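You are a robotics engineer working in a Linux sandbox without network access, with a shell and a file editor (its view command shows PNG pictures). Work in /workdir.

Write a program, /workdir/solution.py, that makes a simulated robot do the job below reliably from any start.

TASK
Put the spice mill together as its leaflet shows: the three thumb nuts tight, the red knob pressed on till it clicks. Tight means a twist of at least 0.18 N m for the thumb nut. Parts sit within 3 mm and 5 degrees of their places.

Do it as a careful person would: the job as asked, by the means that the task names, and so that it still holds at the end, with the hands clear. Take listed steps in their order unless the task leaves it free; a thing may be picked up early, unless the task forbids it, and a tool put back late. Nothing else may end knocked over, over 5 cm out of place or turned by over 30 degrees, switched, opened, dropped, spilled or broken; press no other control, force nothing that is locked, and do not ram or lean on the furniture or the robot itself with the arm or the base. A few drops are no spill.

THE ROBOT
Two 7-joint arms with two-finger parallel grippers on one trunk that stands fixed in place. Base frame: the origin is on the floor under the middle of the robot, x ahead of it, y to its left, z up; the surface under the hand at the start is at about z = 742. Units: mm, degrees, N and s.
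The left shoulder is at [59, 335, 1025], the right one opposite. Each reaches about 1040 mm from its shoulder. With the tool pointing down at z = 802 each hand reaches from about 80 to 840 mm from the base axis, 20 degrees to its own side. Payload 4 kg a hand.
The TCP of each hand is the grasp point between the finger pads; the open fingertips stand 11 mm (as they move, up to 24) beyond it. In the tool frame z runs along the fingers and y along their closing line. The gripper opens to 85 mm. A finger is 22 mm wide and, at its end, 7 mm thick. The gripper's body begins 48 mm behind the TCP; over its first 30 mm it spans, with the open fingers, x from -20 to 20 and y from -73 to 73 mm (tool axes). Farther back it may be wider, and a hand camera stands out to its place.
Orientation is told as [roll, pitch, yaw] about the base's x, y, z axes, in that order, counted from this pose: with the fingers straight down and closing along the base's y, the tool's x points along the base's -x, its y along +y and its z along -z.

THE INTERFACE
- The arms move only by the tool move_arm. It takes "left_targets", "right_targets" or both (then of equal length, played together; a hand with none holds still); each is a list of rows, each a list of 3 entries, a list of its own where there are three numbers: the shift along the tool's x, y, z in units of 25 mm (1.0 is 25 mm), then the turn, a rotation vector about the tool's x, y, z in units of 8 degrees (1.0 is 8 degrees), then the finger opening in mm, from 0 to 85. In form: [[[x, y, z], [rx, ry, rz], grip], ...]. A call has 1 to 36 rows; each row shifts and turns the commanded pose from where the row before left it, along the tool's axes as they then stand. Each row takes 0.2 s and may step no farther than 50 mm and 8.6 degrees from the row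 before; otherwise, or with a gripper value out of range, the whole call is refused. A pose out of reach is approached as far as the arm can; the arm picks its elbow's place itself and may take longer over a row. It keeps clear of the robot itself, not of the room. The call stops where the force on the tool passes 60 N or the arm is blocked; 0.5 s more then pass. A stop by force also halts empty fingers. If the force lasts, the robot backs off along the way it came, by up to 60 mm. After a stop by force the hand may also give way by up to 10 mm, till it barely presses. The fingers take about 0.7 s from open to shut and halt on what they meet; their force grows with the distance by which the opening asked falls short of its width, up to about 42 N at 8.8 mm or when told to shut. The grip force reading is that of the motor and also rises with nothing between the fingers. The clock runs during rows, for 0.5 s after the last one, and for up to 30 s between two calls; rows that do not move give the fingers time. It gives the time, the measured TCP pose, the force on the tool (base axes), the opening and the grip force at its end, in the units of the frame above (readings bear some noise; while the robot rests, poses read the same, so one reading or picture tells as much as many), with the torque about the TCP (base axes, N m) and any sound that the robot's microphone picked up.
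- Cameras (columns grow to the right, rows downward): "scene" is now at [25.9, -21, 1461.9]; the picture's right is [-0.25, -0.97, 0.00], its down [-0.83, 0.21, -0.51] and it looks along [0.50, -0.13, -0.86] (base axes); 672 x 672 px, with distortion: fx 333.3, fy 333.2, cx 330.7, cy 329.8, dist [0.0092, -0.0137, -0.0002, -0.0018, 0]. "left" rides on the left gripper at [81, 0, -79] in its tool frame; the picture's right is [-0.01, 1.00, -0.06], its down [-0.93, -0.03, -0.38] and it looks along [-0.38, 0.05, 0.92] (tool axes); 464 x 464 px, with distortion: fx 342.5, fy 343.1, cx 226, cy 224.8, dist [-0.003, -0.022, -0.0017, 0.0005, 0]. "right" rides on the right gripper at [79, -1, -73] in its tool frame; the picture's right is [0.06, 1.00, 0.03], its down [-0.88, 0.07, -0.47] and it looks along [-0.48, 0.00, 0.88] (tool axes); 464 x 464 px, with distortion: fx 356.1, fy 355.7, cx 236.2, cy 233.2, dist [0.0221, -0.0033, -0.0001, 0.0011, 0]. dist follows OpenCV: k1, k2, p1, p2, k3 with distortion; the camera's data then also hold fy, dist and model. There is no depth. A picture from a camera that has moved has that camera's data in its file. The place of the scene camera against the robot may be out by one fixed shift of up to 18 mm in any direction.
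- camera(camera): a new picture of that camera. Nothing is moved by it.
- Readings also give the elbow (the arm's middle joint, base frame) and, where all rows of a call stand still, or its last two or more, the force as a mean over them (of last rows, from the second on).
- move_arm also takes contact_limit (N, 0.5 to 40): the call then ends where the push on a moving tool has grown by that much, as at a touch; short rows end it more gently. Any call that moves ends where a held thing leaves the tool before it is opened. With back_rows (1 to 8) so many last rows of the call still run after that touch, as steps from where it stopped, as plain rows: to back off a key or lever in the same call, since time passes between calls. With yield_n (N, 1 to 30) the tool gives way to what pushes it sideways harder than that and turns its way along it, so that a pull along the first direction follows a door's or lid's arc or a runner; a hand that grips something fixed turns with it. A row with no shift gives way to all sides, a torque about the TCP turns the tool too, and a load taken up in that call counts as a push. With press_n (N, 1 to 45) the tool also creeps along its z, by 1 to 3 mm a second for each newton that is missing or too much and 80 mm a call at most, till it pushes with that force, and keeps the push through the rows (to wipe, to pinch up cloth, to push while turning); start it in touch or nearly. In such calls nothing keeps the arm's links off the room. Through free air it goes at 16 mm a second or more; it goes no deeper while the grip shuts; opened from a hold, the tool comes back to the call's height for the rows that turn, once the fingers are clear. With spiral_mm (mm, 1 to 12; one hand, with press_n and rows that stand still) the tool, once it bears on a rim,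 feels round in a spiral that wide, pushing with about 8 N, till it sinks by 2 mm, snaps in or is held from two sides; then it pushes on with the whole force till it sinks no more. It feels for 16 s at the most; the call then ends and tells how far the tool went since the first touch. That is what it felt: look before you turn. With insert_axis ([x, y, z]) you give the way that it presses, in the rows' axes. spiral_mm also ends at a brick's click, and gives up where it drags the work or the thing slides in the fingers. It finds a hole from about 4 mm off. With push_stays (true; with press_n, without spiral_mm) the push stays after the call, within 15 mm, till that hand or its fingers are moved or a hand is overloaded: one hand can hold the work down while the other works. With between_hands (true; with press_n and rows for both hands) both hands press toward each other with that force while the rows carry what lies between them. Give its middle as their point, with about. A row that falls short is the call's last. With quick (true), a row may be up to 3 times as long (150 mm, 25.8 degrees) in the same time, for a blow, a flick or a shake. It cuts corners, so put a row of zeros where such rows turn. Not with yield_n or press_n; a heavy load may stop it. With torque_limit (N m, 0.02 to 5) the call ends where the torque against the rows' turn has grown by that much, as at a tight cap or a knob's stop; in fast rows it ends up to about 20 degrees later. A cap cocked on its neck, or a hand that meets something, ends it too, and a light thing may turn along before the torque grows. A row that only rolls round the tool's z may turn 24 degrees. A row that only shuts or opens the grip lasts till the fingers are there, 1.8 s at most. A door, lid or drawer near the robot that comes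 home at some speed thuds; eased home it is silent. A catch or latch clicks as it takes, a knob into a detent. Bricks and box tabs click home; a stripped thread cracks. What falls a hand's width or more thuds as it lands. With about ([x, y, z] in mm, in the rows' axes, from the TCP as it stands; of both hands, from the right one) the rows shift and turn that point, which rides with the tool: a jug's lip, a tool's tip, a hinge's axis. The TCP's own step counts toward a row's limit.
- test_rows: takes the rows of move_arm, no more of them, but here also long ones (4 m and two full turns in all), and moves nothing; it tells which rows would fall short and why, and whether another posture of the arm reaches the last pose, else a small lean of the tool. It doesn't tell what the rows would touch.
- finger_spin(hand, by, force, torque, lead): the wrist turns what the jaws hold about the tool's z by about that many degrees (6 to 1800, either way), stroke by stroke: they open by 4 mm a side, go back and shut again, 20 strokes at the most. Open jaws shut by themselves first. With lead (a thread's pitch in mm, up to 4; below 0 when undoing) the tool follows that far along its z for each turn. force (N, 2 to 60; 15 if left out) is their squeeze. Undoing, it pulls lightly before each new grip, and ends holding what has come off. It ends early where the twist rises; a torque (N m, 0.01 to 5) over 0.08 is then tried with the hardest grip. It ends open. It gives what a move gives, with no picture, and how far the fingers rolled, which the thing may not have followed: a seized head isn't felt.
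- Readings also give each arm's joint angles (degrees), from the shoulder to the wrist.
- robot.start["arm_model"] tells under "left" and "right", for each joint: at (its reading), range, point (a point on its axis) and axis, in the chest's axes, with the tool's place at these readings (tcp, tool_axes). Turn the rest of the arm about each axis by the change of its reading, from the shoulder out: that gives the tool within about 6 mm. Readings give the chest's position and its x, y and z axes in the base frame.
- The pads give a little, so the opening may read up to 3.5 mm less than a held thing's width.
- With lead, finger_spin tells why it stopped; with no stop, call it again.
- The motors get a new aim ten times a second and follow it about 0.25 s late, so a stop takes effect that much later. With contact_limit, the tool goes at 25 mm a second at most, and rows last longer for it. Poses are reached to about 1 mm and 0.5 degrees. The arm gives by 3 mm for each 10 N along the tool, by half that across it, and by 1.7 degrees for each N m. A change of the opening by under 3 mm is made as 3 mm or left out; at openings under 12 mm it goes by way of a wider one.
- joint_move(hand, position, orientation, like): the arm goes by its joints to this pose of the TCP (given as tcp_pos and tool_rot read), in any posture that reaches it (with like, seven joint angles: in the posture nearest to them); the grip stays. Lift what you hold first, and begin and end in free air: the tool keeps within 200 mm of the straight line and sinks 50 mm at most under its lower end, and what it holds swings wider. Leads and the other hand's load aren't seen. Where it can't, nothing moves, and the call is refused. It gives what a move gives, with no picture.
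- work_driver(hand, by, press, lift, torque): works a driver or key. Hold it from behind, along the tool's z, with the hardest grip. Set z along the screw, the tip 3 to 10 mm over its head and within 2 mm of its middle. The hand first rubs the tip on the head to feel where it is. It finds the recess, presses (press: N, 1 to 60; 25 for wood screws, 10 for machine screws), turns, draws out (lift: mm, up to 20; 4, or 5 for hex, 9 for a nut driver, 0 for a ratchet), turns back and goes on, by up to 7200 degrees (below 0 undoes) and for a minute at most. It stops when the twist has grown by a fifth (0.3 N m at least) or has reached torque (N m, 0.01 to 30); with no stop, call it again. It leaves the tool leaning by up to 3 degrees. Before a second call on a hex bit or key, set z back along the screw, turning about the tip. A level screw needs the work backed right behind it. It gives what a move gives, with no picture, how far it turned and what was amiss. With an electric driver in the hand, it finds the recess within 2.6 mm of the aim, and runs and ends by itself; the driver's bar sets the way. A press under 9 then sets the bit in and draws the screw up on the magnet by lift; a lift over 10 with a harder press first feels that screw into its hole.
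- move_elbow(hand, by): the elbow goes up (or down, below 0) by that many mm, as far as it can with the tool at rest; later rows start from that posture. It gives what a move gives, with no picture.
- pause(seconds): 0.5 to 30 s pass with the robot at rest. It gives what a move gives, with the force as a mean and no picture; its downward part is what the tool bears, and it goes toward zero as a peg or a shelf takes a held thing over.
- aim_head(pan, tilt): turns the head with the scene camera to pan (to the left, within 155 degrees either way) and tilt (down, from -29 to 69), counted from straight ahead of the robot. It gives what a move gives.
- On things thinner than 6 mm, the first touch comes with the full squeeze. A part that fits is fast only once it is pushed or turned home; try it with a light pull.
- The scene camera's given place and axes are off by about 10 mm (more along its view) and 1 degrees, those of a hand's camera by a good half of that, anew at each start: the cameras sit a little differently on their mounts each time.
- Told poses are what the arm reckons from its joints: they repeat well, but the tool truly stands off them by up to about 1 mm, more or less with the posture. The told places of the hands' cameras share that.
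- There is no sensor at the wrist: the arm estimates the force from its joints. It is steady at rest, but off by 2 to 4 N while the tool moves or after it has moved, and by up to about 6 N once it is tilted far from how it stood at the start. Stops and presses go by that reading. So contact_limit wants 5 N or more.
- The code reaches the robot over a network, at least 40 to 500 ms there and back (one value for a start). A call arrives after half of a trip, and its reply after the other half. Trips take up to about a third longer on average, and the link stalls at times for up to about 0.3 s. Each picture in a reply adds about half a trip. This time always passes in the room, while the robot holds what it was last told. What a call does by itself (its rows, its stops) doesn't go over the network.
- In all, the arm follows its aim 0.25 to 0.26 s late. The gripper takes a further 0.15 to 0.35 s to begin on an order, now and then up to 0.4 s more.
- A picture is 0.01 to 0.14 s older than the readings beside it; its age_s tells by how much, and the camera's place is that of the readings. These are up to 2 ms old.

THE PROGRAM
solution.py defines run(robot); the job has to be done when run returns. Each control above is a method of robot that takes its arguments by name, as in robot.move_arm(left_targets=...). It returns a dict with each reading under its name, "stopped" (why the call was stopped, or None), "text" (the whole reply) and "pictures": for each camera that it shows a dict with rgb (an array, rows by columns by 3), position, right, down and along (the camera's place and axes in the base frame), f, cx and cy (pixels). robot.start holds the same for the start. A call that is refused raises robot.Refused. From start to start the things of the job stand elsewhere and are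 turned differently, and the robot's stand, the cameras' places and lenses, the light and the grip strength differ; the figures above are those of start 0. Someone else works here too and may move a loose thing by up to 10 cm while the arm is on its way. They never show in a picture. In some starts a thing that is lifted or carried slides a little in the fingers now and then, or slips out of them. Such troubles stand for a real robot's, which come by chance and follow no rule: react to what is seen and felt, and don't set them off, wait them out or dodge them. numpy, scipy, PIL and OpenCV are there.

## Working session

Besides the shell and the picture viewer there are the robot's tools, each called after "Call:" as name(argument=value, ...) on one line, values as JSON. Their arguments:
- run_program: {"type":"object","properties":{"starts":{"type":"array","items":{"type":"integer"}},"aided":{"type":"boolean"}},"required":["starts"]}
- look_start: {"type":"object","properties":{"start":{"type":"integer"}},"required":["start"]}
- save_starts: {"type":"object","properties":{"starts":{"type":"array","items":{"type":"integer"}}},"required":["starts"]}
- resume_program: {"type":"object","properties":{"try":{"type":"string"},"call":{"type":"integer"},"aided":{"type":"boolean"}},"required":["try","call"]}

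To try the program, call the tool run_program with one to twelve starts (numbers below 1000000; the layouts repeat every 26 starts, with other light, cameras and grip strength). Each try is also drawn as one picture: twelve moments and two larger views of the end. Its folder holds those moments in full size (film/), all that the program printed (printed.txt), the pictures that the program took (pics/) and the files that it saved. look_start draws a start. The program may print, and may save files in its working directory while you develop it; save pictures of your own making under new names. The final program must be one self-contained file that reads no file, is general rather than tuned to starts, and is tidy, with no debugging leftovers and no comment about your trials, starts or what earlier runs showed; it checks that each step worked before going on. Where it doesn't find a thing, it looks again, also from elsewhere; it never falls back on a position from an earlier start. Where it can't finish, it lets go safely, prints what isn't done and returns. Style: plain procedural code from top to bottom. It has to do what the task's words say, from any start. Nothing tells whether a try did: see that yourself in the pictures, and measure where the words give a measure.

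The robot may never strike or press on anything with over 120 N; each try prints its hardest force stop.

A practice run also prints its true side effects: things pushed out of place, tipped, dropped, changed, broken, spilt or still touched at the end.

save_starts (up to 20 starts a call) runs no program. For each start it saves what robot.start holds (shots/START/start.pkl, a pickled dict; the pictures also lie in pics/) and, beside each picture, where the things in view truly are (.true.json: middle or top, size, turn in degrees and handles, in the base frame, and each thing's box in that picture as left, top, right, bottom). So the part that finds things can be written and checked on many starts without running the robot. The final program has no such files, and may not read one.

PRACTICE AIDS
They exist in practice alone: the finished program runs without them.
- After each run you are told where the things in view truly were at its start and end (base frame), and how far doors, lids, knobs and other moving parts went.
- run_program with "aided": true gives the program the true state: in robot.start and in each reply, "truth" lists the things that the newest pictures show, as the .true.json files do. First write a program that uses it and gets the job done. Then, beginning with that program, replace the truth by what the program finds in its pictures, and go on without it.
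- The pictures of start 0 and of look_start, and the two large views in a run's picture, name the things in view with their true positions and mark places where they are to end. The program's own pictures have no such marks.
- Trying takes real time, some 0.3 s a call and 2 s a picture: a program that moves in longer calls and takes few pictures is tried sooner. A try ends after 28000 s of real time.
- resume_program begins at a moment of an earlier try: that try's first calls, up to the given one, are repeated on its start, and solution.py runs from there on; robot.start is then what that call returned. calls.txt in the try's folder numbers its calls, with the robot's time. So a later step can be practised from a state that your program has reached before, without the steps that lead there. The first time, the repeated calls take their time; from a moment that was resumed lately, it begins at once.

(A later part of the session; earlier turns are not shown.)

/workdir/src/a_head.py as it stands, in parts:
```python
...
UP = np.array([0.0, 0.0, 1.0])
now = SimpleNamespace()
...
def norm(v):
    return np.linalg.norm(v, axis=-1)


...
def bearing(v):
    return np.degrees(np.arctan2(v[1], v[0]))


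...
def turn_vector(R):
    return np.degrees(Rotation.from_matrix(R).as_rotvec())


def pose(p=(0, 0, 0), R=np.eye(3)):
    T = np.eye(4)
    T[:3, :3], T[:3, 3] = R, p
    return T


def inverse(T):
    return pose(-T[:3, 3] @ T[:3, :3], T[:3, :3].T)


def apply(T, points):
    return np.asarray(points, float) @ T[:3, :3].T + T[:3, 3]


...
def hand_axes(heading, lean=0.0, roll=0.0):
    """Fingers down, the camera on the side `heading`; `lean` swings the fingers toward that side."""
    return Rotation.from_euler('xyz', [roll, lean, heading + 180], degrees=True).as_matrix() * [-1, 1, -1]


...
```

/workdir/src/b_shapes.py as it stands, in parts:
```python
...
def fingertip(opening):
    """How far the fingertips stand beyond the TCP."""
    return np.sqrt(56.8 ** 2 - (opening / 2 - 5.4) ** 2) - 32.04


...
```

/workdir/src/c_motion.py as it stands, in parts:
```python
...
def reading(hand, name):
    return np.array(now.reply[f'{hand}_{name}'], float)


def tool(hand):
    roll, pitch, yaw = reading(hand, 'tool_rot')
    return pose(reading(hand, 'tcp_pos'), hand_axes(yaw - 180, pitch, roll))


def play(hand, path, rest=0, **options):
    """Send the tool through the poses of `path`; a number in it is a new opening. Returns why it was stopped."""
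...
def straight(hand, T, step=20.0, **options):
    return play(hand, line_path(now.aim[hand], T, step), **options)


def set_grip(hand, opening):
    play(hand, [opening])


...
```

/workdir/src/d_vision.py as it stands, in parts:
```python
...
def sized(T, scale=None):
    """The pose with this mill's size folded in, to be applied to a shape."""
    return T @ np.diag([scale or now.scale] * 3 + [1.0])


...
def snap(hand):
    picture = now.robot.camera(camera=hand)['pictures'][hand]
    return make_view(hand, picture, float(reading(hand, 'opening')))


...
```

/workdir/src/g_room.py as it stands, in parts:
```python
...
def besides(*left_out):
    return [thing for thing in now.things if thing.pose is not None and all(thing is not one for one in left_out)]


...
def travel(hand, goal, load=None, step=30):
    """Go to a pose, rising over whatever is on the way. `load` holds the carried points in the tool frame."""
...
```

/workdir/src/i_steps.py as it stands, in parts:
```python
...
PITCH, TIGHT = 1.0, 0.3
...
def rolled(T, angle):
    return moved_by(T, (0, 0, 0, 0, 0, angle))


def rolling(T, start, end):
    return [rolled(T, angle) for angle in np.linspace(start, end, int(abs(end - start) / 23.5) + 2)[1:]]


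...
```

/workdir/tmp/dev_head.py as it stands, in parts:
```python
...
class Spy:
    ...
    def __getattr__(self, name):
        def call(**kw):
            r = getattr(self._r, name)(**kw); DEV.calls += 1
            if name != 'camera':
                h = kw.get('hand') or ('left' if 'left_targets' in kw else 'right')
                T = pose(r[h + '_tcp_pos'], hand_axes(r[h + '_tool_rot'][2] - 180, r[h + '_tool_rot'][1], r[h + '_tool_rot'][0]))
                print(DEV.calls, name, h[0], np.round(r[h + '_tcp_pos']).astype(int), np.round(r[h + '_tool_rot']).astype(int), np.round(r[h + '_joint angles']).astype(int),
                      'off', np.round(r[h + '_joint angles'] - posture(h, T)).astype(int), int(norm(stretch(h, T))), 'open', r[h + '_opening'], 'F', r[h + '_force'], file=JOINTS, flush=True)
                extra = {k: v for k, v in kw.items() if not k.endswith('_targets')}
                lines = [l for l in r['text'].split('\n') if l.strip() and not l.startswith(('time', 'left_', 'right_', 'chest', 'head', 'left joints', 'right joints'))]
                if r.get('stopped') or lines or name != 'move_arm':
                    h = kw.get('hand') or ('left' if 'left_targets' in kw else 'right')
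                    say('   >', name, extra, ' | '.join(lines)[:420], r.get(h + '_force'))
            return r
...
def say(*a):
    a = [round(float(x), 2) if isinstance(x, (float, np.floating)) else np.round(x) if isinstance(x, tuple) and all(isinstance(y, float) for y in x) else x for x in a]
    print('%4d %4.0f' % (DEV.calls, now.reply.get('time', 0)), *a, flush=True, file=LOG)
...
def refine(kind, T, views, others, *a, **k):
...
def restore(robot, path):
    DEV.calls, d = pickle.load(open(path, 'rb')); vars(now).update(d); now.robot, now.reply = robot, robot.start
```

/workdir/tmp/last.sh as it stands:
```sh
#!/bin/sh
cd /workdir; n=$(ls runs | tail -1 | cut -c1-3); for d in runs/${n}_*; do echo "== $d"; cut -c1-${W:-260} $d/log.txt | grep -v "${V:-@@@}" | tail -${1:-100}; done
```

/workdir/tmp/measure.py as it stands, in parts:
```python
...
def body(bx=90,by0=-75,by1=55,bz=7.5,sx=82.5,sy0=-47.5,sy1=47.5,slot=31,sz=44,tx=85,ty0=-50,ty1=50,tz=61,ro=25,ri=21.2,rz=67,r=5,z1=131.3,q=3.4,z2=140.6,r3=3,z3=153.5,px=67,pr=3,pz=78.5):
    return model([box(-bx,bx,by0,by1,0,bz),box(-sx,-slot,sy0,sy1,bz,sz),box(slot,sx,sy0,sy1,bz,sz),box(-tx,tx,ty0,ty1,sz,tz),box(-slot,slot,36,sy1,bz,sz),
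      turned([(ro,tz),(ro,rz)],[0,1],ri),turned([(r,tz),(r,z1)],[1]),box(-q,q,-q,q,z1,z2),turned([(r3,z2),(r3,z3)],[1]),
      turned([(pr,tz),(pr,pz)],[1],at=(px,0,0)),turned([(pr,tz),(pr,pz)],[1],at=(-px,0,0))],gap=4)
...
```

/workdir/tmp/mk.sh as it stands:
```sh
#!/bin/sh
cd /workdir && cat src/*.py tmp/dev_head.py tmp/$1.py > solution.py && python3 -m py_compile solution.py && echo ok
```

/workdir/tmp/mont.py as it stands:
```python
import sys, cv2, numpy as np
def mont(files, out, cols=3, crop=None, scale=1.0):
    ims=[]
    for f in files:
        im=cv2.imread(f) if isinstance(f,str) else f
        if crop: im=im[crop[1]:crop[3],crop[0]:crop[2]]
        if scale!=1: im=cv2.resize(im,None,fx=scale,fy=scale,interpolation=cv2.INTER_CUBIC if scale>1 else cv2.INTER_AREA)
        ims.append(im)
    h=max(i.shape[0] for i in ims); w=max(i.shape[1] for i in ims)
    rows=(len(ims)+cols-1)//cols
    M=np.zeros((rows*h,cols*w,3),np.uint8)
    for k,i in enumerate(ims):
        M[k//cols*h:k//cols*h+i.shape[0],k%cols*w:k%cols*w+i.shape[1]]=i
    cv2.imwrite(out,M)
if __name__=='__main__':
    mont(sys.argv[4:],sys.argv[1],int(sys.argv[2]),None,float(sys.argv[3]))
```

```bash
cd /workdir && W=420 tmp/last.sh
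```

```text
== runs/022_start4
 483 1199 8 2.39 [-1.3  1.7  8. ] 24.4 {'stopped': None, 'time': 1198.8, 'pictures': {}}
 485 1199    > move_arm {'press_n': 14} heard: snap [-3.6, 3.3, 13.0]
 485 1201 14 1.29 [-3.6  3.3 13. ] 24.4 {'stopped': None, 'time': 1201.0, 'heard': 'snap', 'pictures': {}}
 487 1203 20 0.69 [-5.1  4.1 19. ] 24.4 {'stopped': None, 'time': 1203.1, 'pictures': {}}
 489 1205 26 -8.91 [-5.9  5.3 21.3] 24.1 {'stopped': None, 'time': 1205.2, 'pictures': {}}
 491 1207 32 -15.11 [-9.   7.4 32.3] 24.1 {'stopped': None, 'time': 1207.4, 'pictures': {}}
 493 1210 38 -15.51 [-10.1   7.3  38. ] 24.4 {'stopped': None, 'time': 1209.5, 'pictures': {}}
 495 1212 45 -16.31 [-12.9   9.4  45. ] 24.8 {'stopped': None, 'time': 1211.6, 'pictures': {}}
 497 1216 rel -14.31 [-5.8 -3.5 19.3]
 503 1223 {'name': 'spice mill body', 'centre': [475.0, -77.0, 820.0], 'size': [170.0, 123.0, 146.0], 'yaw': -177.0, 'tilt': 0, 'foot_top_z': [747.0, 893.0]}
 503 1223 {'name': 'mill drawer', 'centre': [474.0, -74.0, 771.0], 'size': [55.0, 93.0, 32.0], 'yaw': -177.0, 'tilt': 0, 'foot_top_z': [754.0, 787.0]}
 503 1223 {'name': 'grinding ring', 'centre': [476.0, -86.0, 814.0], 'size': [38.0, 38.0, 17.0], 'yaw': 53.0, 'tilt': 0, 'foot_top_z': [806.0, 823.0]}
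 503 1223 {'name': 'grinding cone', 'centre': [475.0, -86.0, 820.0], 'size': [25.0, 25.0, 28.0], 'yaw': 83.0, 'tilt': 0, 'foot_top_z': [805.0, 834.0]}
 503 1223 {'name': 'brass hopper', 'centre': [475.0, -87.0, 831.0], 'size': [147.0, 56.0, 52.0], 'yaw': -177.0, 'tilt': 0, 'foot_top_z': [805.0, 857.0]}
 503 1223 {'name': 'spindle sleeve', 'centre': [476.0, -86.0, 853.0], 'size': [15.0, 15.0, 38.0], 'yaw': 41.0, 'tilt': 0, 'foot_top_z': [834.0, 871.0]}
 503 1223 {'name': 'hopper cover', 'centre': [476.0, -87.0, 861.0], 'size': [56.0, 56.0, 18.0], 'yaw': 14.0, 'tilt': 0, 'foot_top_z': [852.0, 870.0]}
 503 1223 {'name': 'crank', 'centre': [439.0, -89.0, 882.0], 'size': [95.0, 21.0, 21.0], 'yaw': -176.0, 'tilt': 0, 'foot_top_z': [871.0, 892.0]}
 503 1223 {'name': 'thumb nut', 'centre': [476.0, -86.0, 887.0], 'size': [25.0, 25.0, 13.0], 'yaw': -140.0, 'tilt': 0, 'foot_top_z': [881.0, 894.0]}
 503 1223 {'name': 'thumb nut', 'centre': [413.0, -90.0, 817.0], 'size': [25.0, 25.0, 13.0], 'yaw': -69.0, 'tilt': 0, 'foot_top_z': [810.0, 823.0]}
 503 1223 {'name': 'thumb nut', 'centre': [539.0, -82.0, 817.0], 'size': [25.0, 25.0, 13.0], 'yaw': -152.0, 'tilt': 0, 'foot_top_z': [810.0, 823.0]}
 503 1223 {'name': 'crank knob', 'centre': [401.0, -92.0, 895.0], 'size': [25.0, 25.0, 32.0], 'yaw': 37.0, 'tilt': 0, 'foot_top_z': [879.0, 911.0]}
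 503 1223 {'name': 'charcoal basket', 'centre': [388.0, -818.0, 772.0], 'size': [115.0, 91.0, 51.0], 'yaw': -62.0, 'tilt': 0, 'foot_top_z': [747.0, 798.0]}
 503 1223 {'name': 'pepper skewer', 'centre': [620.0, -816.0, 761.0], 'size': [20.0, 190.0, 20.0], 'yaw': -99.0, 'tilt': 0, 'foot_top_z': [751.0, 771.0]}
 505 1229    > move_elbow {'hand': 'left', 'by': 22.61964808898483}  [0.2, -0.2, -0.8]
 506 1230 {'name': 'spice mill body', 'centre': [475.0, -77.0, 820.0], 'size': [170.0, 123.0, 146.0], 'yaw': -177.0, 'tilt': 0, 'foot_top_z': [747.0, 893.0]}
 506 1230 {'name': 'mill drawer', 'centre': [474.0, -74.0, 771.0], 'size': [55.0, 93.0, 32.0], 'yaw': -177.0, 'tilt': 0, 'foot_top_z': [754.0, 787.0]}
 506 1230 {'name': 'grinding ring', 'centre': [476.0, -86.0, 814.0], 'size': [38.0, 38.0, 17.0], 'yaw': 53.0, 'tilt': 0, 'foot_top_z': [806.0, 823.0]}
 506 1230 {'name': 'grinding cone', 'centre': [475.0, -86.0, 820.0], 'size': [25.0, 25.0, 28.0], 'yaw': 83.0, 'tilt': 0, 'foot_top_z': [805.0, 834.0]}
 506 1230 {'name': 'brass hopper', 'centre': [475.0, -87.0, 831.0], 'size': [147.0, 56.0, 52.0], 'yaw': -177.0, 'tilt': 0, 'foot_top_z': [805.0, 857.0]}
 506 1230 {'name': 'spindle sleeve', 'centre': [476.0, -86.0, 853.0], 'size': [15.0, 15.0, 38.0], 'yaw': 41.0, 'tilt': 0, 'foot_top_z': [834.0, 871.0]}
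 506 1230 {'name': 'hopper cover', 'centre': [476.0, -87.0, 861.0], 'size': [56.0, 56.0, 18.0], 'yaw': 14.0, 'tilt': 0, 'foot_top_z': [852.0, 870.0]}
 506 1230 {'name': 'crank', 'centre': [439.0, -89.0, 882.0], 'size': [95.0, 21.0, 21.0], 'yaw': -176.0, 'tilt': 0, 'foot_top_z': [871.0, 892.0]}
 506 1230 {'name': 'thumb nut', 'centre': [476.0, -86.0, 887.0], 'size': [25.0, 25.0, 13.0], 'yaw': -140.0, 'tilt': 0, 'foot_top_z': [881.0, 894.0]}
 506 1230 {'name': 'thumb nut', 'centre': [413.0, -90.0, 817.0], 'size': [25.0, 25.0, 13.0], 'yaw': -69.0, 'tilt': 0, 'foot_top_z': [810.0, 823.0]}
 506 1230 {'name': 'thumb nut', 'centre': [539.0, -82.0, 817.0], 'size': [25.0, 25.0, 13.0], 'yaw': -152.0, 'tilt': 0, 'foot_top_z': [810.0, 823.0]}
 506 1230 {'name': 'crank knob', 'centre': [401.0, -92.0, 895.0], 'size': [25.0, 25.0, 32.0], 'yaw': 37.0, 'tilt': 0, 'foot_top_z': [879.0, 911.0]}
 506 1230 {'name': 'red napkin', 'centre': [648.0, 316.0, 772.0], 'corners': [[624.0, 415.0, 753.0], [635.0, 203.0, 747.0], [695.0, 267.0, 792.0], [695.0, 409.0, 748.0]], 'top_z': 810.0, 'own_corners': [[695.0, 409.0, 748.0], [625.0, 346.0, 747.0], [635.0, 203.0, 747.0], [702.0, 357.0, 747.0]], 'lies_open': 0.17}
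 506 1230 {'name': 'charcoal basket', 'centre': [388.0, -818.0, 772.0], 'size': [115.0, 91.0, 51.0], 'yaw': -62.0, 'tilt': 0, 'foot_top_z': [747.0, 798.0]}
 506 1230 {'name': 'pepper skewer', 'centre': [620.0, -816.0, 761.0], 'size': [20.0, 190.0, 20.0], 'yaw': -99.0, 'tilt': 0, 'foot_top_z': [751.0, 771.0]}
```

```bash
cd /workdir && cut -c1-200 runs/022_start4/joints.txt | head -9; cat > tmp/exp4.py <<'EOF'

def tr(name, near):
    ts = [t for t in now.reply.get('truth', []) if t['name'].endswith(name)]
    if not ts: return None
    t = min(ts, key=lambda t: norm(np.array(t['centre']) - near))
    return t['yaw']
def run(robot):
    restore(Spy(robot), '/workdir/runs/021_start4/cp_tight-67.pkl')
    thing, move = now.dev
    h = move.hand
    at = now.aim[h]
    def go(a):
        step = inverse(go.at) @ rolled(at, a); go.at = rolled(at, a)
        now.reply = now.robot.move_arm(**{h + '_targets': [[[0, 0, 0], (turn_vector(step[:3, :3]) / 8).tolist(), go.g]] + [[[0, 0, 0], [0, 0, 0], go.g]] * 2})
        say(a, round(turn_vector(at[:3, :3].T @ tool(h)[:3, :3])[2], 1), reading(h, 'torque'), reading(h, 'force'), reading(h, 'opening'), tr('nut', at[:3, 3]), tr('body', at[:3, 3]), now.reply.get('heard'))
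    go.at, go.g = at, 34
    for a in (0, -2, -4, -8, -4, 0, 4, 8, 4, 0): go(a)
    go.g = 0
    go(0); go(0)
    for a in list(range(-1, -8, -1)) + list(range(-10, -31, -5)) + list(range(-27, 40, 3)): go(a)
    go.g = 34
    go(39); go(39)
EOF
tmp/mk.sh exp4
```

```text
483 move_arm l [401 -88 918] [ 0  0 33] [52 37  1 78  0 65 96] off [ 0 -1  1  1 -1  0  1] 580 open 24.4 F [-1.3, 1.7, 8.0]
485 move_arm l [400 -88 917] [ 0  0 33] [52 37  1 78  0 65 96] off [ 0 -1  1  1 -1  0  1] 579 open 24.4 F [-3.6, 3.3, 13.0]
487 move_arm l [400 -88 916] [ 0  0 33] [51 37  1 78  0 65 96] off [ 0 -1  1  1 -1  0  1] 578 open 24.4 F [-5.1, 4.1, 19.0]
489 move_arm l [401 -88 906] [ 0  0 33] [51 38  1 79  0 63 96] off [ 0 -1  1  1 -1  0  1] 575 open 24.1 F [-5.9, 5.3, 21.3]
491 move_arm l [400 -89 900] [-1 -1 34] [52 38  1 80  0 61 96] off [ 0 -1  1  1 -1  0  1] 569 open 24.1 F [-9.0, 7.4, 32.3]
493 move_arm l [400 -90 900] [-1 -1 34] [52 38  1 81  0 60 95] off [0 0 1 1 0 0 1] 568 open 24.4 F [-10.1, 7.3, 38.0]
495 move_arm l [400 -92 899] [-2 -1 33] [52 37  1 81  0 59 95] off [ 0 -1  1  1 -1  0  1] 565 open 24.8 F [-12.9, 9.4, 45.0]
497 move_arm l [401 -92 901] [ 0  0 33] [51 39  0 78  0 63 96] off [ 0 -1  0  1  0  0  1] 578 open 24.1 F [-5.8, -3.5, 19.3]
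498 move_arm l [401 -91 902] [ 0  0 33] [51 39  0 78  0 63 96] off [ 0 -1  0  1  0 -1  0] 578 open 32.4 F [0.5, 0.1, 0.1]
ok
```

Call:
resume_program(try="021_start4", call=262, aided=true)

```text
start 4: the program ran to its end; ended at 635 s after 49 calls; force stops 0; side effects: none; picture: runs/023_start4/film.png
truly, at the start (base frame, mm): spice mill body middle [477.0, -76.0, 820.0], turned -176.0 degrees; mill drawer middle [439.0, 53.0, 763.0], turned 101.0 degrees; grinding ring middle [535.0, -357.0, 755.0], turned 141.0 degrees; grinding cone middle [717.0, 125.0, 761.0], turned 7.0 degrees; brass hopper middle [622.0, -362.0, 773.0], turned 60.0 degrees; spindle sleeve middle [656.0, -219.0, 766.0], turned 116.0 degrees; hopper cover middle [572.0, 164.0, 756.0], turned 155.0 degrees; crank middle [448.0, -292.0, 757.0], turned -155.0 degrees; thumb nut middle [729.0, -128.0, 754.0], turned -94.0 degrees; thumb nut middle [505.0, -194.0, 754.0], turned -49.0 degrees; thumb nut middle [599.0, -149.0, 754.0], turned -128.0 degrees; crank knob middle [475.0, 151.0, 758.0], turned -69.0 degrees; red napkin middle [648.0, 316.0, 772.0], its own corners [[695.0, 409.0, 748.0], [625.0, 346.0, 747.0], [635.0, 203.0, 747.0], [702.0, 357.0, 747.0]], 17% lying open
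truly, at the end (base frame, mm): spice mill body middle [477.0, -77.0, 820.0], turned -176.0 degrees; mill drawer middle [476.0, -74.0, 771.0], turned -176.0 degrees; grinding ring middle [478.0, -87.0, 814.0], turned 53.0 degrees; grinding cone middle [477.0, -86.0, 820.0], turned 82.0 degrees; brass hopper middle [477.0, -87.0, 832.0], turned -176.0 degrees; spindle sleeve middle [477.0, -86.0, 853.0], turned 29.0 degrees; hopper cover middle [572.0, 164.0, 756.0], turned 155.0 degrees; crank middle [448.0, -292.0, 757.0], turned -155.0 degrees; thumb nut middle [505.0, -194.0, 754.0], turned -49.0 degrees; thumb nut middle [541.0, -83.0, 817.0], turned -154.0 degrees; crank knob middle [475.0, 151.0, 758.0], turned -69.0 degrees; spice mill leaflet middle [880.0, -119.0, 885.0], turned -90.0 degrees; red napkin middle [648.0, 316.0, 772.0], its own corners [[695.0, 409.0, 748.0], [625.0, 346.0, 747.0], [635.0, 203.0, 747.0], [702.0, 357.0, 747.0]], 17% lying open
```

```bash
cd /workdir && W=420 tmp/last.sh
```

```text
== runs/023_start4
 263  574 0 0.0 [-0.17 -0.24  0.02] [-0.4 -0.5  1.8] 34.1 -152.0 -176.0 None
 264  575 -2 -1.7 [-0.19  0.07  0.04] [ 0.9 -0.2  1.9] 34.1 -152.0 -176.0 None
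 265  576 -4 -3.6 [-0.22 -0.04  0.15] [-0.1 -0.7  1.2] 34.1 -152.0 -176.0 None
 266  578 -8 -7.7 [-0.34 -0.07  0.02] [0.3 1.1 1.4] 34.1 -152.0 -176.0 None
 267  579 -4 -3.7 [-0.1  -0.12 -0.07] [ 0.3 -0.6  1.9] 34.1 -152.0 -176.0 None
 268  580 0 0.2 [-0.16 -0.01 -0.05] [ 1.2 -0.4  0.7] 34.1 -152.0 -176.0 None
 269  582 4 4.2 [-0.41 -0.16  0.06] [-0.1  0.2  1.6] 34.1 -152.0 -176.0 None
 270  583 8 8.0 [-0.29  0.15 -0.05] [1.3 0.2 2.6] 34.1 -152.0 -176.0 None
 271  584 4 4.1 [-0.4   0.07 -0.06] [1.4 0.3 1.9] 34.1 -152.0 -176.0 None
 272  585 0 0.3 [-0.15 -0.12  0.09] [ 0.9 -0.7  1.9] 34.1 -152.0 -176.0 None
 273  587 0 0.3 [-0.55 -0.01  0.08] [ 0.9 -0.1  2. ] 24.4 -152.0 -176.0 None
 274  588 0 0.3 [-0.51  0.05 -0.01] [ 0.5 -0.5  3.4] 24.4 -152.0 -176.0 None
 275  589 -1 -0.7 [-0.33 -0.01  0.05] [ 0.5 -0.5  2.6] 24.4 -152.0 -176.0 None
 276  591 -2 -1.9 [-0.2  -0.05 -0.03] [0.5 0.3 1.2] 24.4 -152.0 -176.0 None
 277  592 -3 -2.7 [-0.18  0.23  0.06] [ 1.9 -0.9  1.7] 24.4 -152.0 -176.0 None
 278  593 -4 -3.7 [-0.17  0.12  0.17] [1.3 0.1 1.3] 24.1 -152.0 -176.0 None
 279  594 -5 -4.9 [-0.17  0.08  0.28] [ 2.2 -0.6  2.1] 24.1 -152.0 -176.0 None
 280  596 -6 -5.9 [-0.25  0.15  0.02] [ 1.2 -1.2  3.4] 24.1 -152.0 -176.0 None
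 281  597 -7 -7.0 [-0.42  0.02  0.03] [ 1.5 -0.9  1.1] 24.1 -152.0 -176.0 None
 282  598 -10 -9.7 [-0.22  0.16 -0.15] [ 0.9 -0.9  2. ] 23.7 -152.0 -176.0 None
 283  599 -15 -14.5 [-0.43  0.21 -0.33] [1.5 0.  1.9] 24.1 -150.0 -176.0 None
 284  601 -20 -19.5 [-0.23 -0.09 -0.16] [ 1.3 -0.9  2.1] 24.1 -145.0 -176.0 None
 285  602 -25 -24.5 [-0.15 -0.23  0.27] [-0.5 -1.3  1.1] 24.1 -140.0 -176.0 None
 286  603 -30 -29.8 [-0.21  0.19 -0.08] [0.5 0.3 2. ] 24.1 -134.0 -176.0 None
 287  604 -27 -27.2 [-0.15  0.25 -0.03] [ 0.9 -0.5  0.7] 24.1 -136.0 -176.0 None
 288  606 -24 -23.9 [-0.03 -0.27  0.05] [-0.4 -1.4  0.4] 23.7 -139.0 -176.0 None
 289  607 -21 -21.1 [-0.11 -0.07 -0.04] [ 0.7 -0.5  3.4] 23.7 -141.0 -176.0 None
 290  608 -18 -18.3 [-0.3   0.08  0.17] [0.  0.7 1.4] 23.7 -143.0 -176.0 None
 291  610 -15 -15.1 [-0.29 -0.15  0.  ] [-0.7  0.   2.3] 24.1 -145.0 -176.0 None
 292  611 -12 -12.2 [-0.01  0.1   0.16] [ 0.9 -1.6  2.6] 24.1 -147.0 -176.0 None
 293  612 -9 -9.3 [-0.02 -0.05  0.22] [ 0.5 -1.1  1.7] 24.1 -149.0 -176.0 None
 294  613 -6 -6.5 [-0.07 -0.02  0.28] [ 1.2 -0.6  1.2] 24.1 -151.0 -176.0 None
 295  614 -3 -3.4 [-0.15 -0.06 -0.04] [-0.2 -0.1  3. ] 24.1 -152.0 -176.0 None
 296  616 0 -0.4 [-0.09  0.12  0.31] [ 1.7 -1.1  2.2] 24.4 -152.0 -176.0 None
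 297  617 3 2.9 [-0.03 -0.03 -0.02] [ 0.4 -0.8  1.7] 24.4 -153.0 -176.0 None
 298  618 6 5.9 [-0.02  0.08  0.08] [ 1.3 -0.9  1.4] 24.4 -153.0 -176.0 None
 299  620 9 9.0 [-0.23  0.09  0.15] [1.7 0.2 1.8] 24.4 -153.0 -176.0 None
 300  621 12 12.2 [-0.04 -0.12  0.02] [ 0.5 -0.4  2.6] 24.4 -153.0 -176.0 None
 301  622 15 15.2 [-0.2   0.04  0.04] [0.7 0.6 2.2] 24.4 -153.0 -176.0 None
 302  623 18 18.1 [-0.41 -0.03  0.1 ] [ 0.9 -0.3  2.2] 24.1 -153.0 -176.0 None
 303  625 21 21.0 [-0.27  0.05  0.03] [ 1.1 -0.7  1.6] 23.7 -153.0 -176.0 None
 304  626 24 23.8 [-0.25  0.18  0.25] [1.9 0.5 1.4] 24.1 -153.0 -176.0 None
 305  627 27 26.8 [-0.18  0.02  0.21] [-0.6 -1.   1.9] 24.1 -153.0 -176.0 None
 306  628 30 29.8 [-0.1   0.03  0.26] [ 0.  -1.1  3.2] 24.4 -154.0 -176.0 None
 307  630 33 32.7 [-0.04 -0.05  0.03] [ 2.6 -1.1  2.9] 24.4 -154.0 -176.0 None
 308  631 36 35.9 [ 0.18 -0.03  0.14] [-0.4 -1.8  3. ] 24.4 -154.0 -176.0 None
 309  632 39 38.7 [-0.33  0.05  0.18] [ 1.4 -0.5  2. ] 24.4 -154.0 -176.0 None
 310  634 39 39.3 [-0.13  0.09 -0.02] [ 0.4 -0.8  2.3] 34.5 -154.0 -176.0 None
 311  635 39 39.3 [-0.11  0.12 -0.02] [ 0.6 -1.   2.3] 34.5 -154.0 -176.0 None
```

```bash
cd /workdir && cat > tmp/exp4.py <<'EOF'

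def tr(name, near):
    ts = [t for t in now.reply.get('truth', []) if t['name'].endswith(name)]
    if not ts: return None
    t = min(ts, key=lambda t: norm(np.array(t['centre']) - near))
    return t['yaw']
def run(robot):
    restore(Spy(robot), '/workdir/runs/021_start4/cp_tight-67.pkl')
    thing, move = now.dev
    h = move.hand
    at = now.aim[h]
    def st(tag):
        say(tag, round(turn_vector(at[:3, :3].T @ tool(h)[:3, :3])[2], 1), reading(h, 'torque'), reading(h, 'force'), reading(h, 'opening'), reading(h, 'grip_force'), 'nut', tr('nut', at[:3, 3]), tr('body', at[:3, 3]), now.reply.get('heard'))
    snap(h)
    for tq in (0.09, 0.15, 0.2, 0.25, 0.3, 0.4, 0.5, 0.7, 1.0):
        straight(h, at)
        play(h, [0, None, None]); st('shut')
        play(h, rolling(at, 0, -35), rest=2); st('undone')
        set_grip(h, 33)
        now.reply = now.robot.finger_spin(hand=h, by=70, lead=PITCH, torque=tq)
        now.aim[h], now.grip[h] = tool(h), float(reading(h, 'opening'))
        st('spun %s' % tq)
    for k in range(3):
        straight(h, rolled(at, -35))
        play(h, [0, None, None])
        play(h, rolling(at, -35, 35)); st('fast')
        set_grip(h, 33); st('open')
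EOF
tmp/mk.sh exp4
```

```text
ok
```

Call:
resume_program(try="021_start4", call=262, aided=true)

```text
start 4: the program ran to its end; ended at 744 s after 58 calls; force stops 0; side effects: none; picture: runs/024_start4/film.png
truly, at the start (base frame, mm): spice mill body middle [477.0, -76.0, 820.0], turned -176.0 degrees; mill drawer middle [439.0, 53.0, 763.0], turned 101.0 degrees; grinding ring middle [535.0, -357.0, 755.0], turned 141.0 degrees; grinding cone middle [717.0, 125.0, 761.0], turned 7.0 degrees; brass hopper middle [622.0, -362.0, 773.0], turned 60.0 degrees; spindle sleeve middle [656.0, -219.0, 766.0], turned 116.0 degrees; hopper cover middle [572.0, 164.0, 756.0], turned 155.0 degrees; crank middle [448.0, -292.0, 757.0], turned -155.0 degrees; thumb nut middle [729.0, -128.0, 754.0], turned -94.0 degrees; thumb nut middle [505.0, -194.0, 754.0], turned -49.0 degrees; thumb nut middle [599.0, -149.0, 754.0], turned -128.0 degrees; crank knob middle [475.0, 151.0, 758.0], turned -69.0 degrees; red napkin middle [648.0, 316.0, 772.0], its own corners [[695.0, 409.0, 748.0], [625.0, 346.0, 747.0], [635.0, 203.0, 747.0], [702.0, 357.0, 747.0]], 17% lying open
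truly, at the end (base frame, mm): spice mill body middle [477.0, -77.0, 820.0], turned -177.0 degrees; brass hopper middle [477.0, -87.0, 832.0], turned -177.0 degrees; spindle sleeve middle [477.0, -86.0, 853.0], turned 29.0 degrees; hopper cover middle [572.0, 164.0, 756.0], turned 155.0 degrees; thumb nut middle [505.0, -194.0, 754.0], turned -49.0 degrees; thumb nut middle [541.0, -83.0, 817.0], turned -154.0 degrees; crank knob middle [475.0, 151.0, 758.0], turned -69.0 degrees; spice mill leaflet middle [880.0, -119.0, 885.0], turned -90.0 degrees; red napkin middle [648.0, 316.0, 772.0], its own corners [[695.0, 409.0, 748.0], [625.0, 346.0, 747.0], [635.0, 203.0, 747.0], [702.0, 357.0, 747.0]], 17% lying open
```

```bash
cd /workdir && W=420 tmp/last.sh; ls runs/024*/pics
```

```text
== runs/024_start4
 265  575 shut 0.0 [-0.03 -0.19 -0.05] [-0.6 -0.9  2.2] 24.4 30.1 nut -152.0 -176.0 None
 266  577 undone -35.1 [-0.5  0.2  0.1] [-0.8 -1.5  1. ] 23.7 30.2 nut -127.0 -176.0 None
 268  578    > finger_spin {'hand': 'right', 'by': 70, 'lead': 1.0, 'torque': 0.09} fingers rolled: 2.0 | strokes: 2 | stopped: the twist at the wrist rose to the torque asked for [1.2, -2.0, 2.0]
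 268  590 spun 0.09 -26.8 [-0.04  0.04  0.05] [ 1.2 -2.   2. ] 36.0 0.0 nut -136.0 -176.0 None
 270  593 shut -0.1 [-0.05  0.12 -0.02] [ 1.1 -0.7  1.9] 24.1 29.8 nut -136.0 -176.0 None
 271  595 undone -35.1 [-0.34 -0.05  0.11] [ 0.6 -0.5  4.6] 24.1 29.9 nut -100.0 -176.0 None
 273  596    > finger_spin {'hand': 'right', 'by': 70, 'lead': 1.0, 'torque': 0.15} fingers rolled: 42.0 | strokes: 2 | stopped: the twist at the wrist rose to the torque asked for [1.0, 0.6, 1.9]
 273  610 spun 0.15 -31.4 [-0.36  0.15  0.06] [1.  0.6 1.9] 36.4 0.2 nut -137.0 -176.0 None
 275  613 shut 0.1 [-0.15 -0.03 -0.04] [ 1.1 -1.   2.1] 24.1 30.0 nut -137.0 -176.0 None
 276  614 undone -35.0 [-0.07  0.01  0.  ] [ 0.6 -0.5  3.1] 24.1 29.1 nut -101.0 -176.0 None
 278  615    > finger_spin {'hand': 'right', 'by': 70, 'lead': 1.0, 'torque': 0.2} fingers rolled: 52.0 | strokes: 2 | stopped: the twist at the wrist rose to the torque asked for [-0.1, 0.0, 0.9]
 278  630 spun 0.2 -9.4 [-0.27 -0.06 -0.07] [-0.1  0.   0.9] 36.8 0.1 nut -150.0 -176.0 None
 280  632 shut -0.1 [-0.59  0.07  0.14] [ 0.4 -1.4  2. ] 24.4 29.5 nut -150.0 -176.0 None
 281  634 undone -35.0 [-0.62 -0.15 -0.25] [-0.8 -2.4  3.5] 23.7 30.0 nut -127.0 -176.0 None
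 283  635    > finger_spin {'hand': 'right', 'by': 70, 'lead': 1.0, 'torque': 0.25} fingers rolled: 11.0 | strokes: 2 | stopped: the twist at the wrist rose to the torque asked for [0.5, 0.4, 2.2]
 283  648 spun 0.25 -10.5 [-0.45  0.15 -0.02] [0.5 0.4 2.2] 36.0 0.1 nut -150.0 -176.0 None
 285  650 shut -0.1 [-0.26  0.22 -0.01] [ 0.7 -1.   2.2] 24.4 29.9 nut -150.0 -176.0 None
 286  652 undone -35.2 [0.04 0.34 0.06] [ 2.5 -2.5  2.6] 23.7 30.0 nut -127.0 -176.0 None
 288  653    > finger_spin {'hand': 'right', 'by': 70, 'lead': 1.0, 'torque': 0.3} fingers rolled: 22.0 | strokes: 2 | stopped: the twist at the wrist rose to the torque asked for [2.0, -0.6, 1.9]
 288  665 spun 0.3 -5.3 [-0.18  0.23 -0.03] [ 2.  -0.6  1.9] 36.0 0.0 nut -152.0 -176.0 None
 290  668 shut -0.1 [-0.29  0.25  0.17] [ 1.8 -2.3  1.6] 24.4 30.0 nut -152.0 -176.0 None
 291  670 undone -35.2 [-0.46  0.28  0.05] [ 1.2 -2.2  1.4] 24.1 29.6 nut -128.0 -176.0 None
 293  671    > finger_spin {'hand': 'right', 'by': 70, 'lead': 1.0, 'torque': 0.4} fingers rolled: 70.0 | strokes: 2 [1.2, -1.0, 1.8]
 293  679 spun 0.4 35.3 [-0.11  0.12  0.05] [ 1.2 -1.   1.8] 36.4 0.0 nut -153.0 -176.0 None
 295  682 shut -0.1 [-0.49 -0.04  0.02] [0.3 1.2 2.7] 24.4 29.7 nut -153.0 -177.0 None
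 296  684 undone -35.0 [-0.37  0.15  0.11] [-1.  -3.2  3.9] 23.7 29.3 nut -128.0 -177.0 None
 298  685    > finger_spin {'hand': 'right', 'by': 70, 'lead': 1.0, 'torque': 0.5} fingers rolled: 70.0 | strokes: 2 [1.5, -0.8, 1.6]
 298  693 spun 0.5 34.8 [-0.09  0.15 -0.05] [ 1.5 -0.8  1.6] 36.4 0.0 nut -153.0 -177.0 None
 300  696 shut 0.2 [-0.27  0.07 -0.01] [ 1.2 -0.8  1.3] 24.4 29.3 nut -153.0 -177.0 None
 301  698 undone -35.1 [-0.37 -0.06 -0.1 ] [ 0.1 -0.7  4.4] 23.7 29.8 nut -127.0 -177.0 None
 303  699    > finger_spin {'hand': 'right', 'by': 70, 'lead': 1.0, 'torque': 0.7} fingers rolled: 70.0 | strokes: 2 [2.5, 0.8, 2.2]
 303  707 spun 0.7 35.0 [-0.35  0.31  0.25] [2.5 0.8 2.2] 36.4 0.1 nut -153.0 -177.0 None
 305  710 shut -0.2 [-0.34  0.29 -0.04] [ 1.1 -1.2  1.5] 24.4 30.0 nut -153.0 -176.0 None
 306  712 undone -34.8 [-0.44  0.14  0.01] [ 0.5 -2.8  3.1] 23.7 29.9 nut -128.0 -176.0 None
 308  713    > finger_spin {'hand': 'right', 'by': 70, 'lead': 1.0, 'torque': 1.0} fingers rolled: 70.0 | strokes: 2 [1.2, 0.1, 2.0]
 308  720 spun 1.0 35.0 [-0.34  0.17 -0.08] [1.2 0.1 2. ] 36.4 0.0 nut -153.0 -177.0 None
 311  727 fast 35.1 [-0.37 -0.06 -0.08] [-1.4  0.   1. ] 24.4 30.0 nut -153.0 -177.0 None
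 312  729 open 35.1 [-0.01 -0.04  0.  ] [ 0.5 -1.1  3. ] 33.5 0.0 nut -153.0 -177.0 None
 315  734 fast 35.1 [-0.45  0.18 -0.02] [-0.6 -1.9  2.2] 24.4 29.7 nut -154.0 -177.0 None
 316  736 open 35.2 [-0.06 -0.1  -0.07] [-0.9 -1.6  1.1] 33.5 0.0 nut -154.0 -177.0 None
 319  742 fast 34.6 [-0.11 -0.08  0.09] [-0.2 -0.7  2.6] 24.4 29.3 nut -154.0 -177.0 None
 320  744 open 35.0 [0.07 0.17 0.07] [ 1.  -1.8  1.8] 33.5 0.1 nut -154.0 -177.0 None
308_right.json
308_right.png
309_right.json
309_right.png
```

```bash
cd /workdir && cat > tmp/exp4.py <<'EOF'

def tr(name, near):
    ts = [t for t in now.reply.get('truth', []) if t['name'].endswith(name)]
    if not ts: return None
    t = min(ts, key=lambda t: norm(np.array(t['centre']) - near))
    return t['yaw']
def run(robot):
    restore(Spy(robot), '/workdir/runs/021_start4/cp_top.pkl')
    h = 'right'
    B = now.body.pose
    top = apply(sized(B), (0, 0, 150))
    crank = [t for t in now.things if t.kind == 'crank'][0]
    def st(tag):
        say(tag, apply(inverse(B), tool(h)[:3, 3]), reading(h, 'force') @ B[:3, :3], 'nut', tr('nut', top), 'crank', tr('crank', top), tr('body', top), now.reply.get('heard'))
    R = hand_axes(bearing(B[:3, 0]) + 180)
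    def P(y, z): return pose(apply(sized(B), (70, 0, z)) + y * B[:3, 1] + fingertip(20) * UP, R)
    now.grip[h] = 85.
    travel(h, P(0, 230)); v = snap(h); set_grip(h, 20); st('start')
    refine('crank', crank.pose, [v], besides(crank), (1, 1, .5, .01, .01, 5), (8, 5, 3, 2, 2))
    straight(h, P(0, 131), 6)
    for y in (2, 4, 6, 8, 10, 12, 14, 16, 0, -4, -6, -8, -10, -12, -14, -16, 0):
        straight(h, P(y, 131), 2, rest=2); st(y)
    straight(h, P(0, 230), 10)
EOF
sed -i "s/'open', r\[h + '_opening'\], 'F'/'open', r[h + '_opening'], r[h + '_grip_force'], 'F'/" tmp/dev_head.py; tmp/mk.sh exp4
```

```text
ok
```

Call:
resume_program(try="021_start4", call=443, aided=true)

```text
start 4: the program ran to its end; ended at 1163 s after 22 calls; force stops 0; side effects: none; picture: runs/025_start4/film.png
truly, at the start (base frame, mm): spice mill body middle [477.0, -76.0, 820.0], turned -176.0 degrees; mill drawer middle [439.0, 53.0, 763.0], turned 101.0 degrees; grinding ring middle [535.0, -357.0, 755.0], turned 141.0 degrees; grinding cone middle [717.0, 125.0, 761.0], turned 7.0 degrees; brass hopper middle [622.0, -362.0, 773.0], turned 60.0 degrees; spindle sleeve middle [656.0, -219.0, 766.0], turned 116.0 degrees; hopper cover middle [572.0, 164.0, 756.0], turned 155.0 degrees; crank middle [448.0, -292.0, 757.0], turned -155.0 degrees; thumb nut middle [729.0, -128.0, 754.0], turned -94.0 degrees; thumb nut middle [505.0, -194.0, 754.0], turned -49.0 degrees; thumb nut middle [599.0, -149.0, 754.0], turned -128.0 degrees; crank knob middle [475.0, 151.0, 758.0], turned -69.0 degrees; red napkin middle [648.0, 316.0, 772.0], its own corners [[695.0, 409.0, 748.0], [625.0, 346.0, 747.0], [635.0, 203.0, 747.0], [702.0, 357.0, 747.0]], 17%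 lying open
truly, at the end (base frame, mm): spice mill body middle [473.0, -73.0, 820.0], turned -178.0 degrees; mill drawer middle [472.0, -70.0, 771.0], turned -178.0 degrees; brass hopper middle [473.0, -83.0, 831.0], turned -178.0 degrees; hopper cover middle [474.0, -83.0, 861.0], turned 12.0 degrees; crank middle [437.0, -83.0, 882.0], turned -179.0 degrees; thumb nut middle [474.0, -82.0, 887.0], turned -141.0 degrees; thumb nut middle [410.0, -84.0, 817.0], turned -70.0 degrees; thumb nut middle [537.0, -80.0, 817.0], turned -154.0 degrees; crank knob middle [475.0, 151.0, 758.0], turned -69.0 degrees; red napkin middle [648.0, 316.0, 772.0], its own corners [[695.0, 409.0, 748.0], [625.0, 346.0, 747.0], [635.0, 203.0, 747.0], [702.0, 357.0, 747.0]], 17% lying open
```

```bash
cd /workdir; W=420 tmp/last.sh; ls runs/025*/
```

```text
== runs/025_start4
 446 1130 start [ 66.46  -0.05 241.97] [-2.27  2.34  1.4 ] nut -143.0 crank -179.0 -177.0 None
 446 1130   fit 1 run crank 0.49 [-0.56  0.38 -0.24] [ 0.   -0.   -1.37]
 448 1135 2 [ 66.61   0.82 149.27] [1.16 1.03 2.7 ] nut -143.0 crank -179.0 -177.0 None
 449 1136 4 [ 65.99   2.26 148.47] [ 0.29 -1.92  3.9 ] nut -142.0 crank -178.0 -177.0 None
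 450 1138 6 [ 65.82   4.48 148.77] [-0.14 -5.7   2.2 ] nut -141.0 crank -176.0 -177.0 None
 451 1139 8 [ 66.08   7.07 148.47] [-0.18 -4.8   1.4 ] nut -138.0 crank -174.0 -177.0 None
 452 1141 10 [ 66.34   9.86 148.77] [ 0.17 -3.92  3.4 ] nut -137.0 crank -171.0 -177.0 None
 453 1142 12 [ 66.38  10.55 148.77] [ 0.98 -5.47  4.1 ] nut -136.0 crank -170.0 -177.0 None
 454 1144 14 [ 66.36  13.56 148.56] [ 1.04 -6.17  3.5 ] nut -135.0 crank -167.0 -176.0 None
 455 1145 16 [ 67.03  16.43 148.76] [ 1.29 -5.28  2.4 ] nut -134.0 crank -166.0 -175.0 None
 456 1148 0 [ 67.27   5.19 147.27] [-0.12  6.42  3.2 ] nut -136.0 crank -171.0 -175.0 None
 457 1150 -4 [ 67.21  -0.81 147.87] [0.31 5.29 0.3 ] nut -139.0 crank -175.0 -175.0 None
 458 1151 -6 [ 66.37  -3.27 147.77] [-0.46  7.44  1.3 ] nut -140.0 crank -178.0 -175.0 None
 459 1153 -8 [ 66.19  -8.07 148.07] [1.36 6.03 1.7 ] nut -142.0 crank -180.0 -177.0 None
 460 1154 -10 [ 66.16  -8.57 148.07] [1.4  8.43 1.5 ] nut -142.0 crank -180.0 -177.0 None
 461 1155 -12 [ 65.88 -13.16 148.57] [-0.29  5.23  1.8 ] nut -144.0 crank 178.0 -178.0 None
 462 1157 -14 [ 65.87 -13.36 148.57] [-0.02  6.51  2.  ] nut -144.0 crank 178.0 -178.0 None
 463 1158 -16 [ 65.63 -14.14 148.57] [-1.73  8.02  2.1 ] nut -144.0 crank 177.0 -178.0 None
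 464 1161 0 [ 66.32  -5.87 149.27] [-0.78 -2.96 -0.2 ] nut -142.0 crank 179.0 -178.0 None
calls.txt
f001_run_crank.jpg
film
film.png
joints.txt
log.txt
pics
printed.txt
solution.py
```

```bash
cd /workdir && ls -l --time-style=full-iso -tr runs/021_start4 | grep -v "jpg" | awk '{print $7, $9}' | cut -c1-8,19-; grep checkpoint runs/021_start4/log.txt; nproc; ps aux --sort=-%cpu | head -5 | cut -c1-200; ls -ld --time-style=full-iso runs/01* runs/02* | awk '{print $7, $9}' | cut -c1-8,19-
```

```text
 
00:00:00 film.png
00:00:00 calls.txt
08:55:11 solution.py
08:55:12 printed.txt
08:56:48 cp_stock.pkl
08:57:38 cp_drawer.pkl
08:58:19 cp_ring.pkl
08:58:56 cp_cone.pkl
08:59:33 cp_sleeve.pkl
09:00:14 cp_hopper.pkl
09:04:11 cp_tight-67.pkl
09:09:04 cp_tight67.pkl
09:09:06 cp_nuts.pkl
09:10:18 cp_cover.pkl
09:10:55 cp_crank.pkl
09:15:43 cp_tight0.pkl
09:15:45 cp_top.pkl
09:16:21 cp_knobheld.pkl
09:16:29 pics
09:16:59 joints.txt
09:16:59 log.txt
09:16:59 cp_knobon.pkl
09:17:53 film
  68  122 checkpoint stock
 100  192 checkpoint drawer
 122  234 checkpoint ring
 144  278 checkpoint cone
 173  325 checkpoint sleeve
 203  372 checkpoint hopper
 262  572 checkpoint tight-67
 328  814 checkpoint tight67
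 330  817 checkpoint nuts
 359  878 checkpoint cover
 386  921 checkpoint crank
 441 1122 checkpoint tight0
 443 1125 checkpoint top
 471 1176 checkpoint knobheld
 482 1197 checkpoint knobon
2
USER       PID %CPU %MEM    VSZ   RSS TTY      STAT START   TIME COMMAND
root         1  0.2  0.3  65152 13184 ?        S<Ll 07:41   0:20 /process_api --firecracker-init --addr 0.0.0.0:2024 --max-ws-buffer-size 32768 --block-local-connections --log-vsock-port 5002 --contro
root      3335  0.1  0.0      0     0 ?        I    09:40   0:03 [kdamond.0]
root      2357  0.0  0.0      0     0 ?        I    08:23   0:00 [kworker/0:0-virtio_vsock]
08:09:58 runs/010_start2
08:10:00 runs/010_start4
08:10:19 runs/010_start5
08:10:00 runs/010_start7
08:10:12 runs/010_start8
08:09:57 runs/010_start9
08:14:45 runs/011_start10
08:14:11 runs/011_start11
08:14:16 runs/011_start12
08:14:16 runs/011_start26
08:14:30 runs/011_start29
08:14:40 runs/011_start6
08:25:04 runs/012_start2
08:24:54 runs/012_start4
08:27:04 runs/013_start2
08:31:32 runs/014_start2
08:40:36 runs/015_start2
08:43:57 runs/016_start2
08:49:26 runs/017_start2
08:51:24 runs/018_start2
08:52:24 runs/019_start2
08:54:11 runs/020_start2
09:17:53 runs/021_start4
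09:41:46 runs/022_start4
09:51:57 runs/023_start4
09:56:31 runs/024_start4
10:13:35 runs/025_start4
```

```bash
cd /workdir && python3 tmp/mont.py tmp/m.png 5 1 runs/021_start4/f07[1-8]*.jpg runs/021_start4/f02[789]*.jpg runs/021_start4/f037*.jpg runs/021_start4/f070*.jpg runs/021_start4/f053*.jpg runs/025_start4/f001*.jpg
```

```text
(no output)
```

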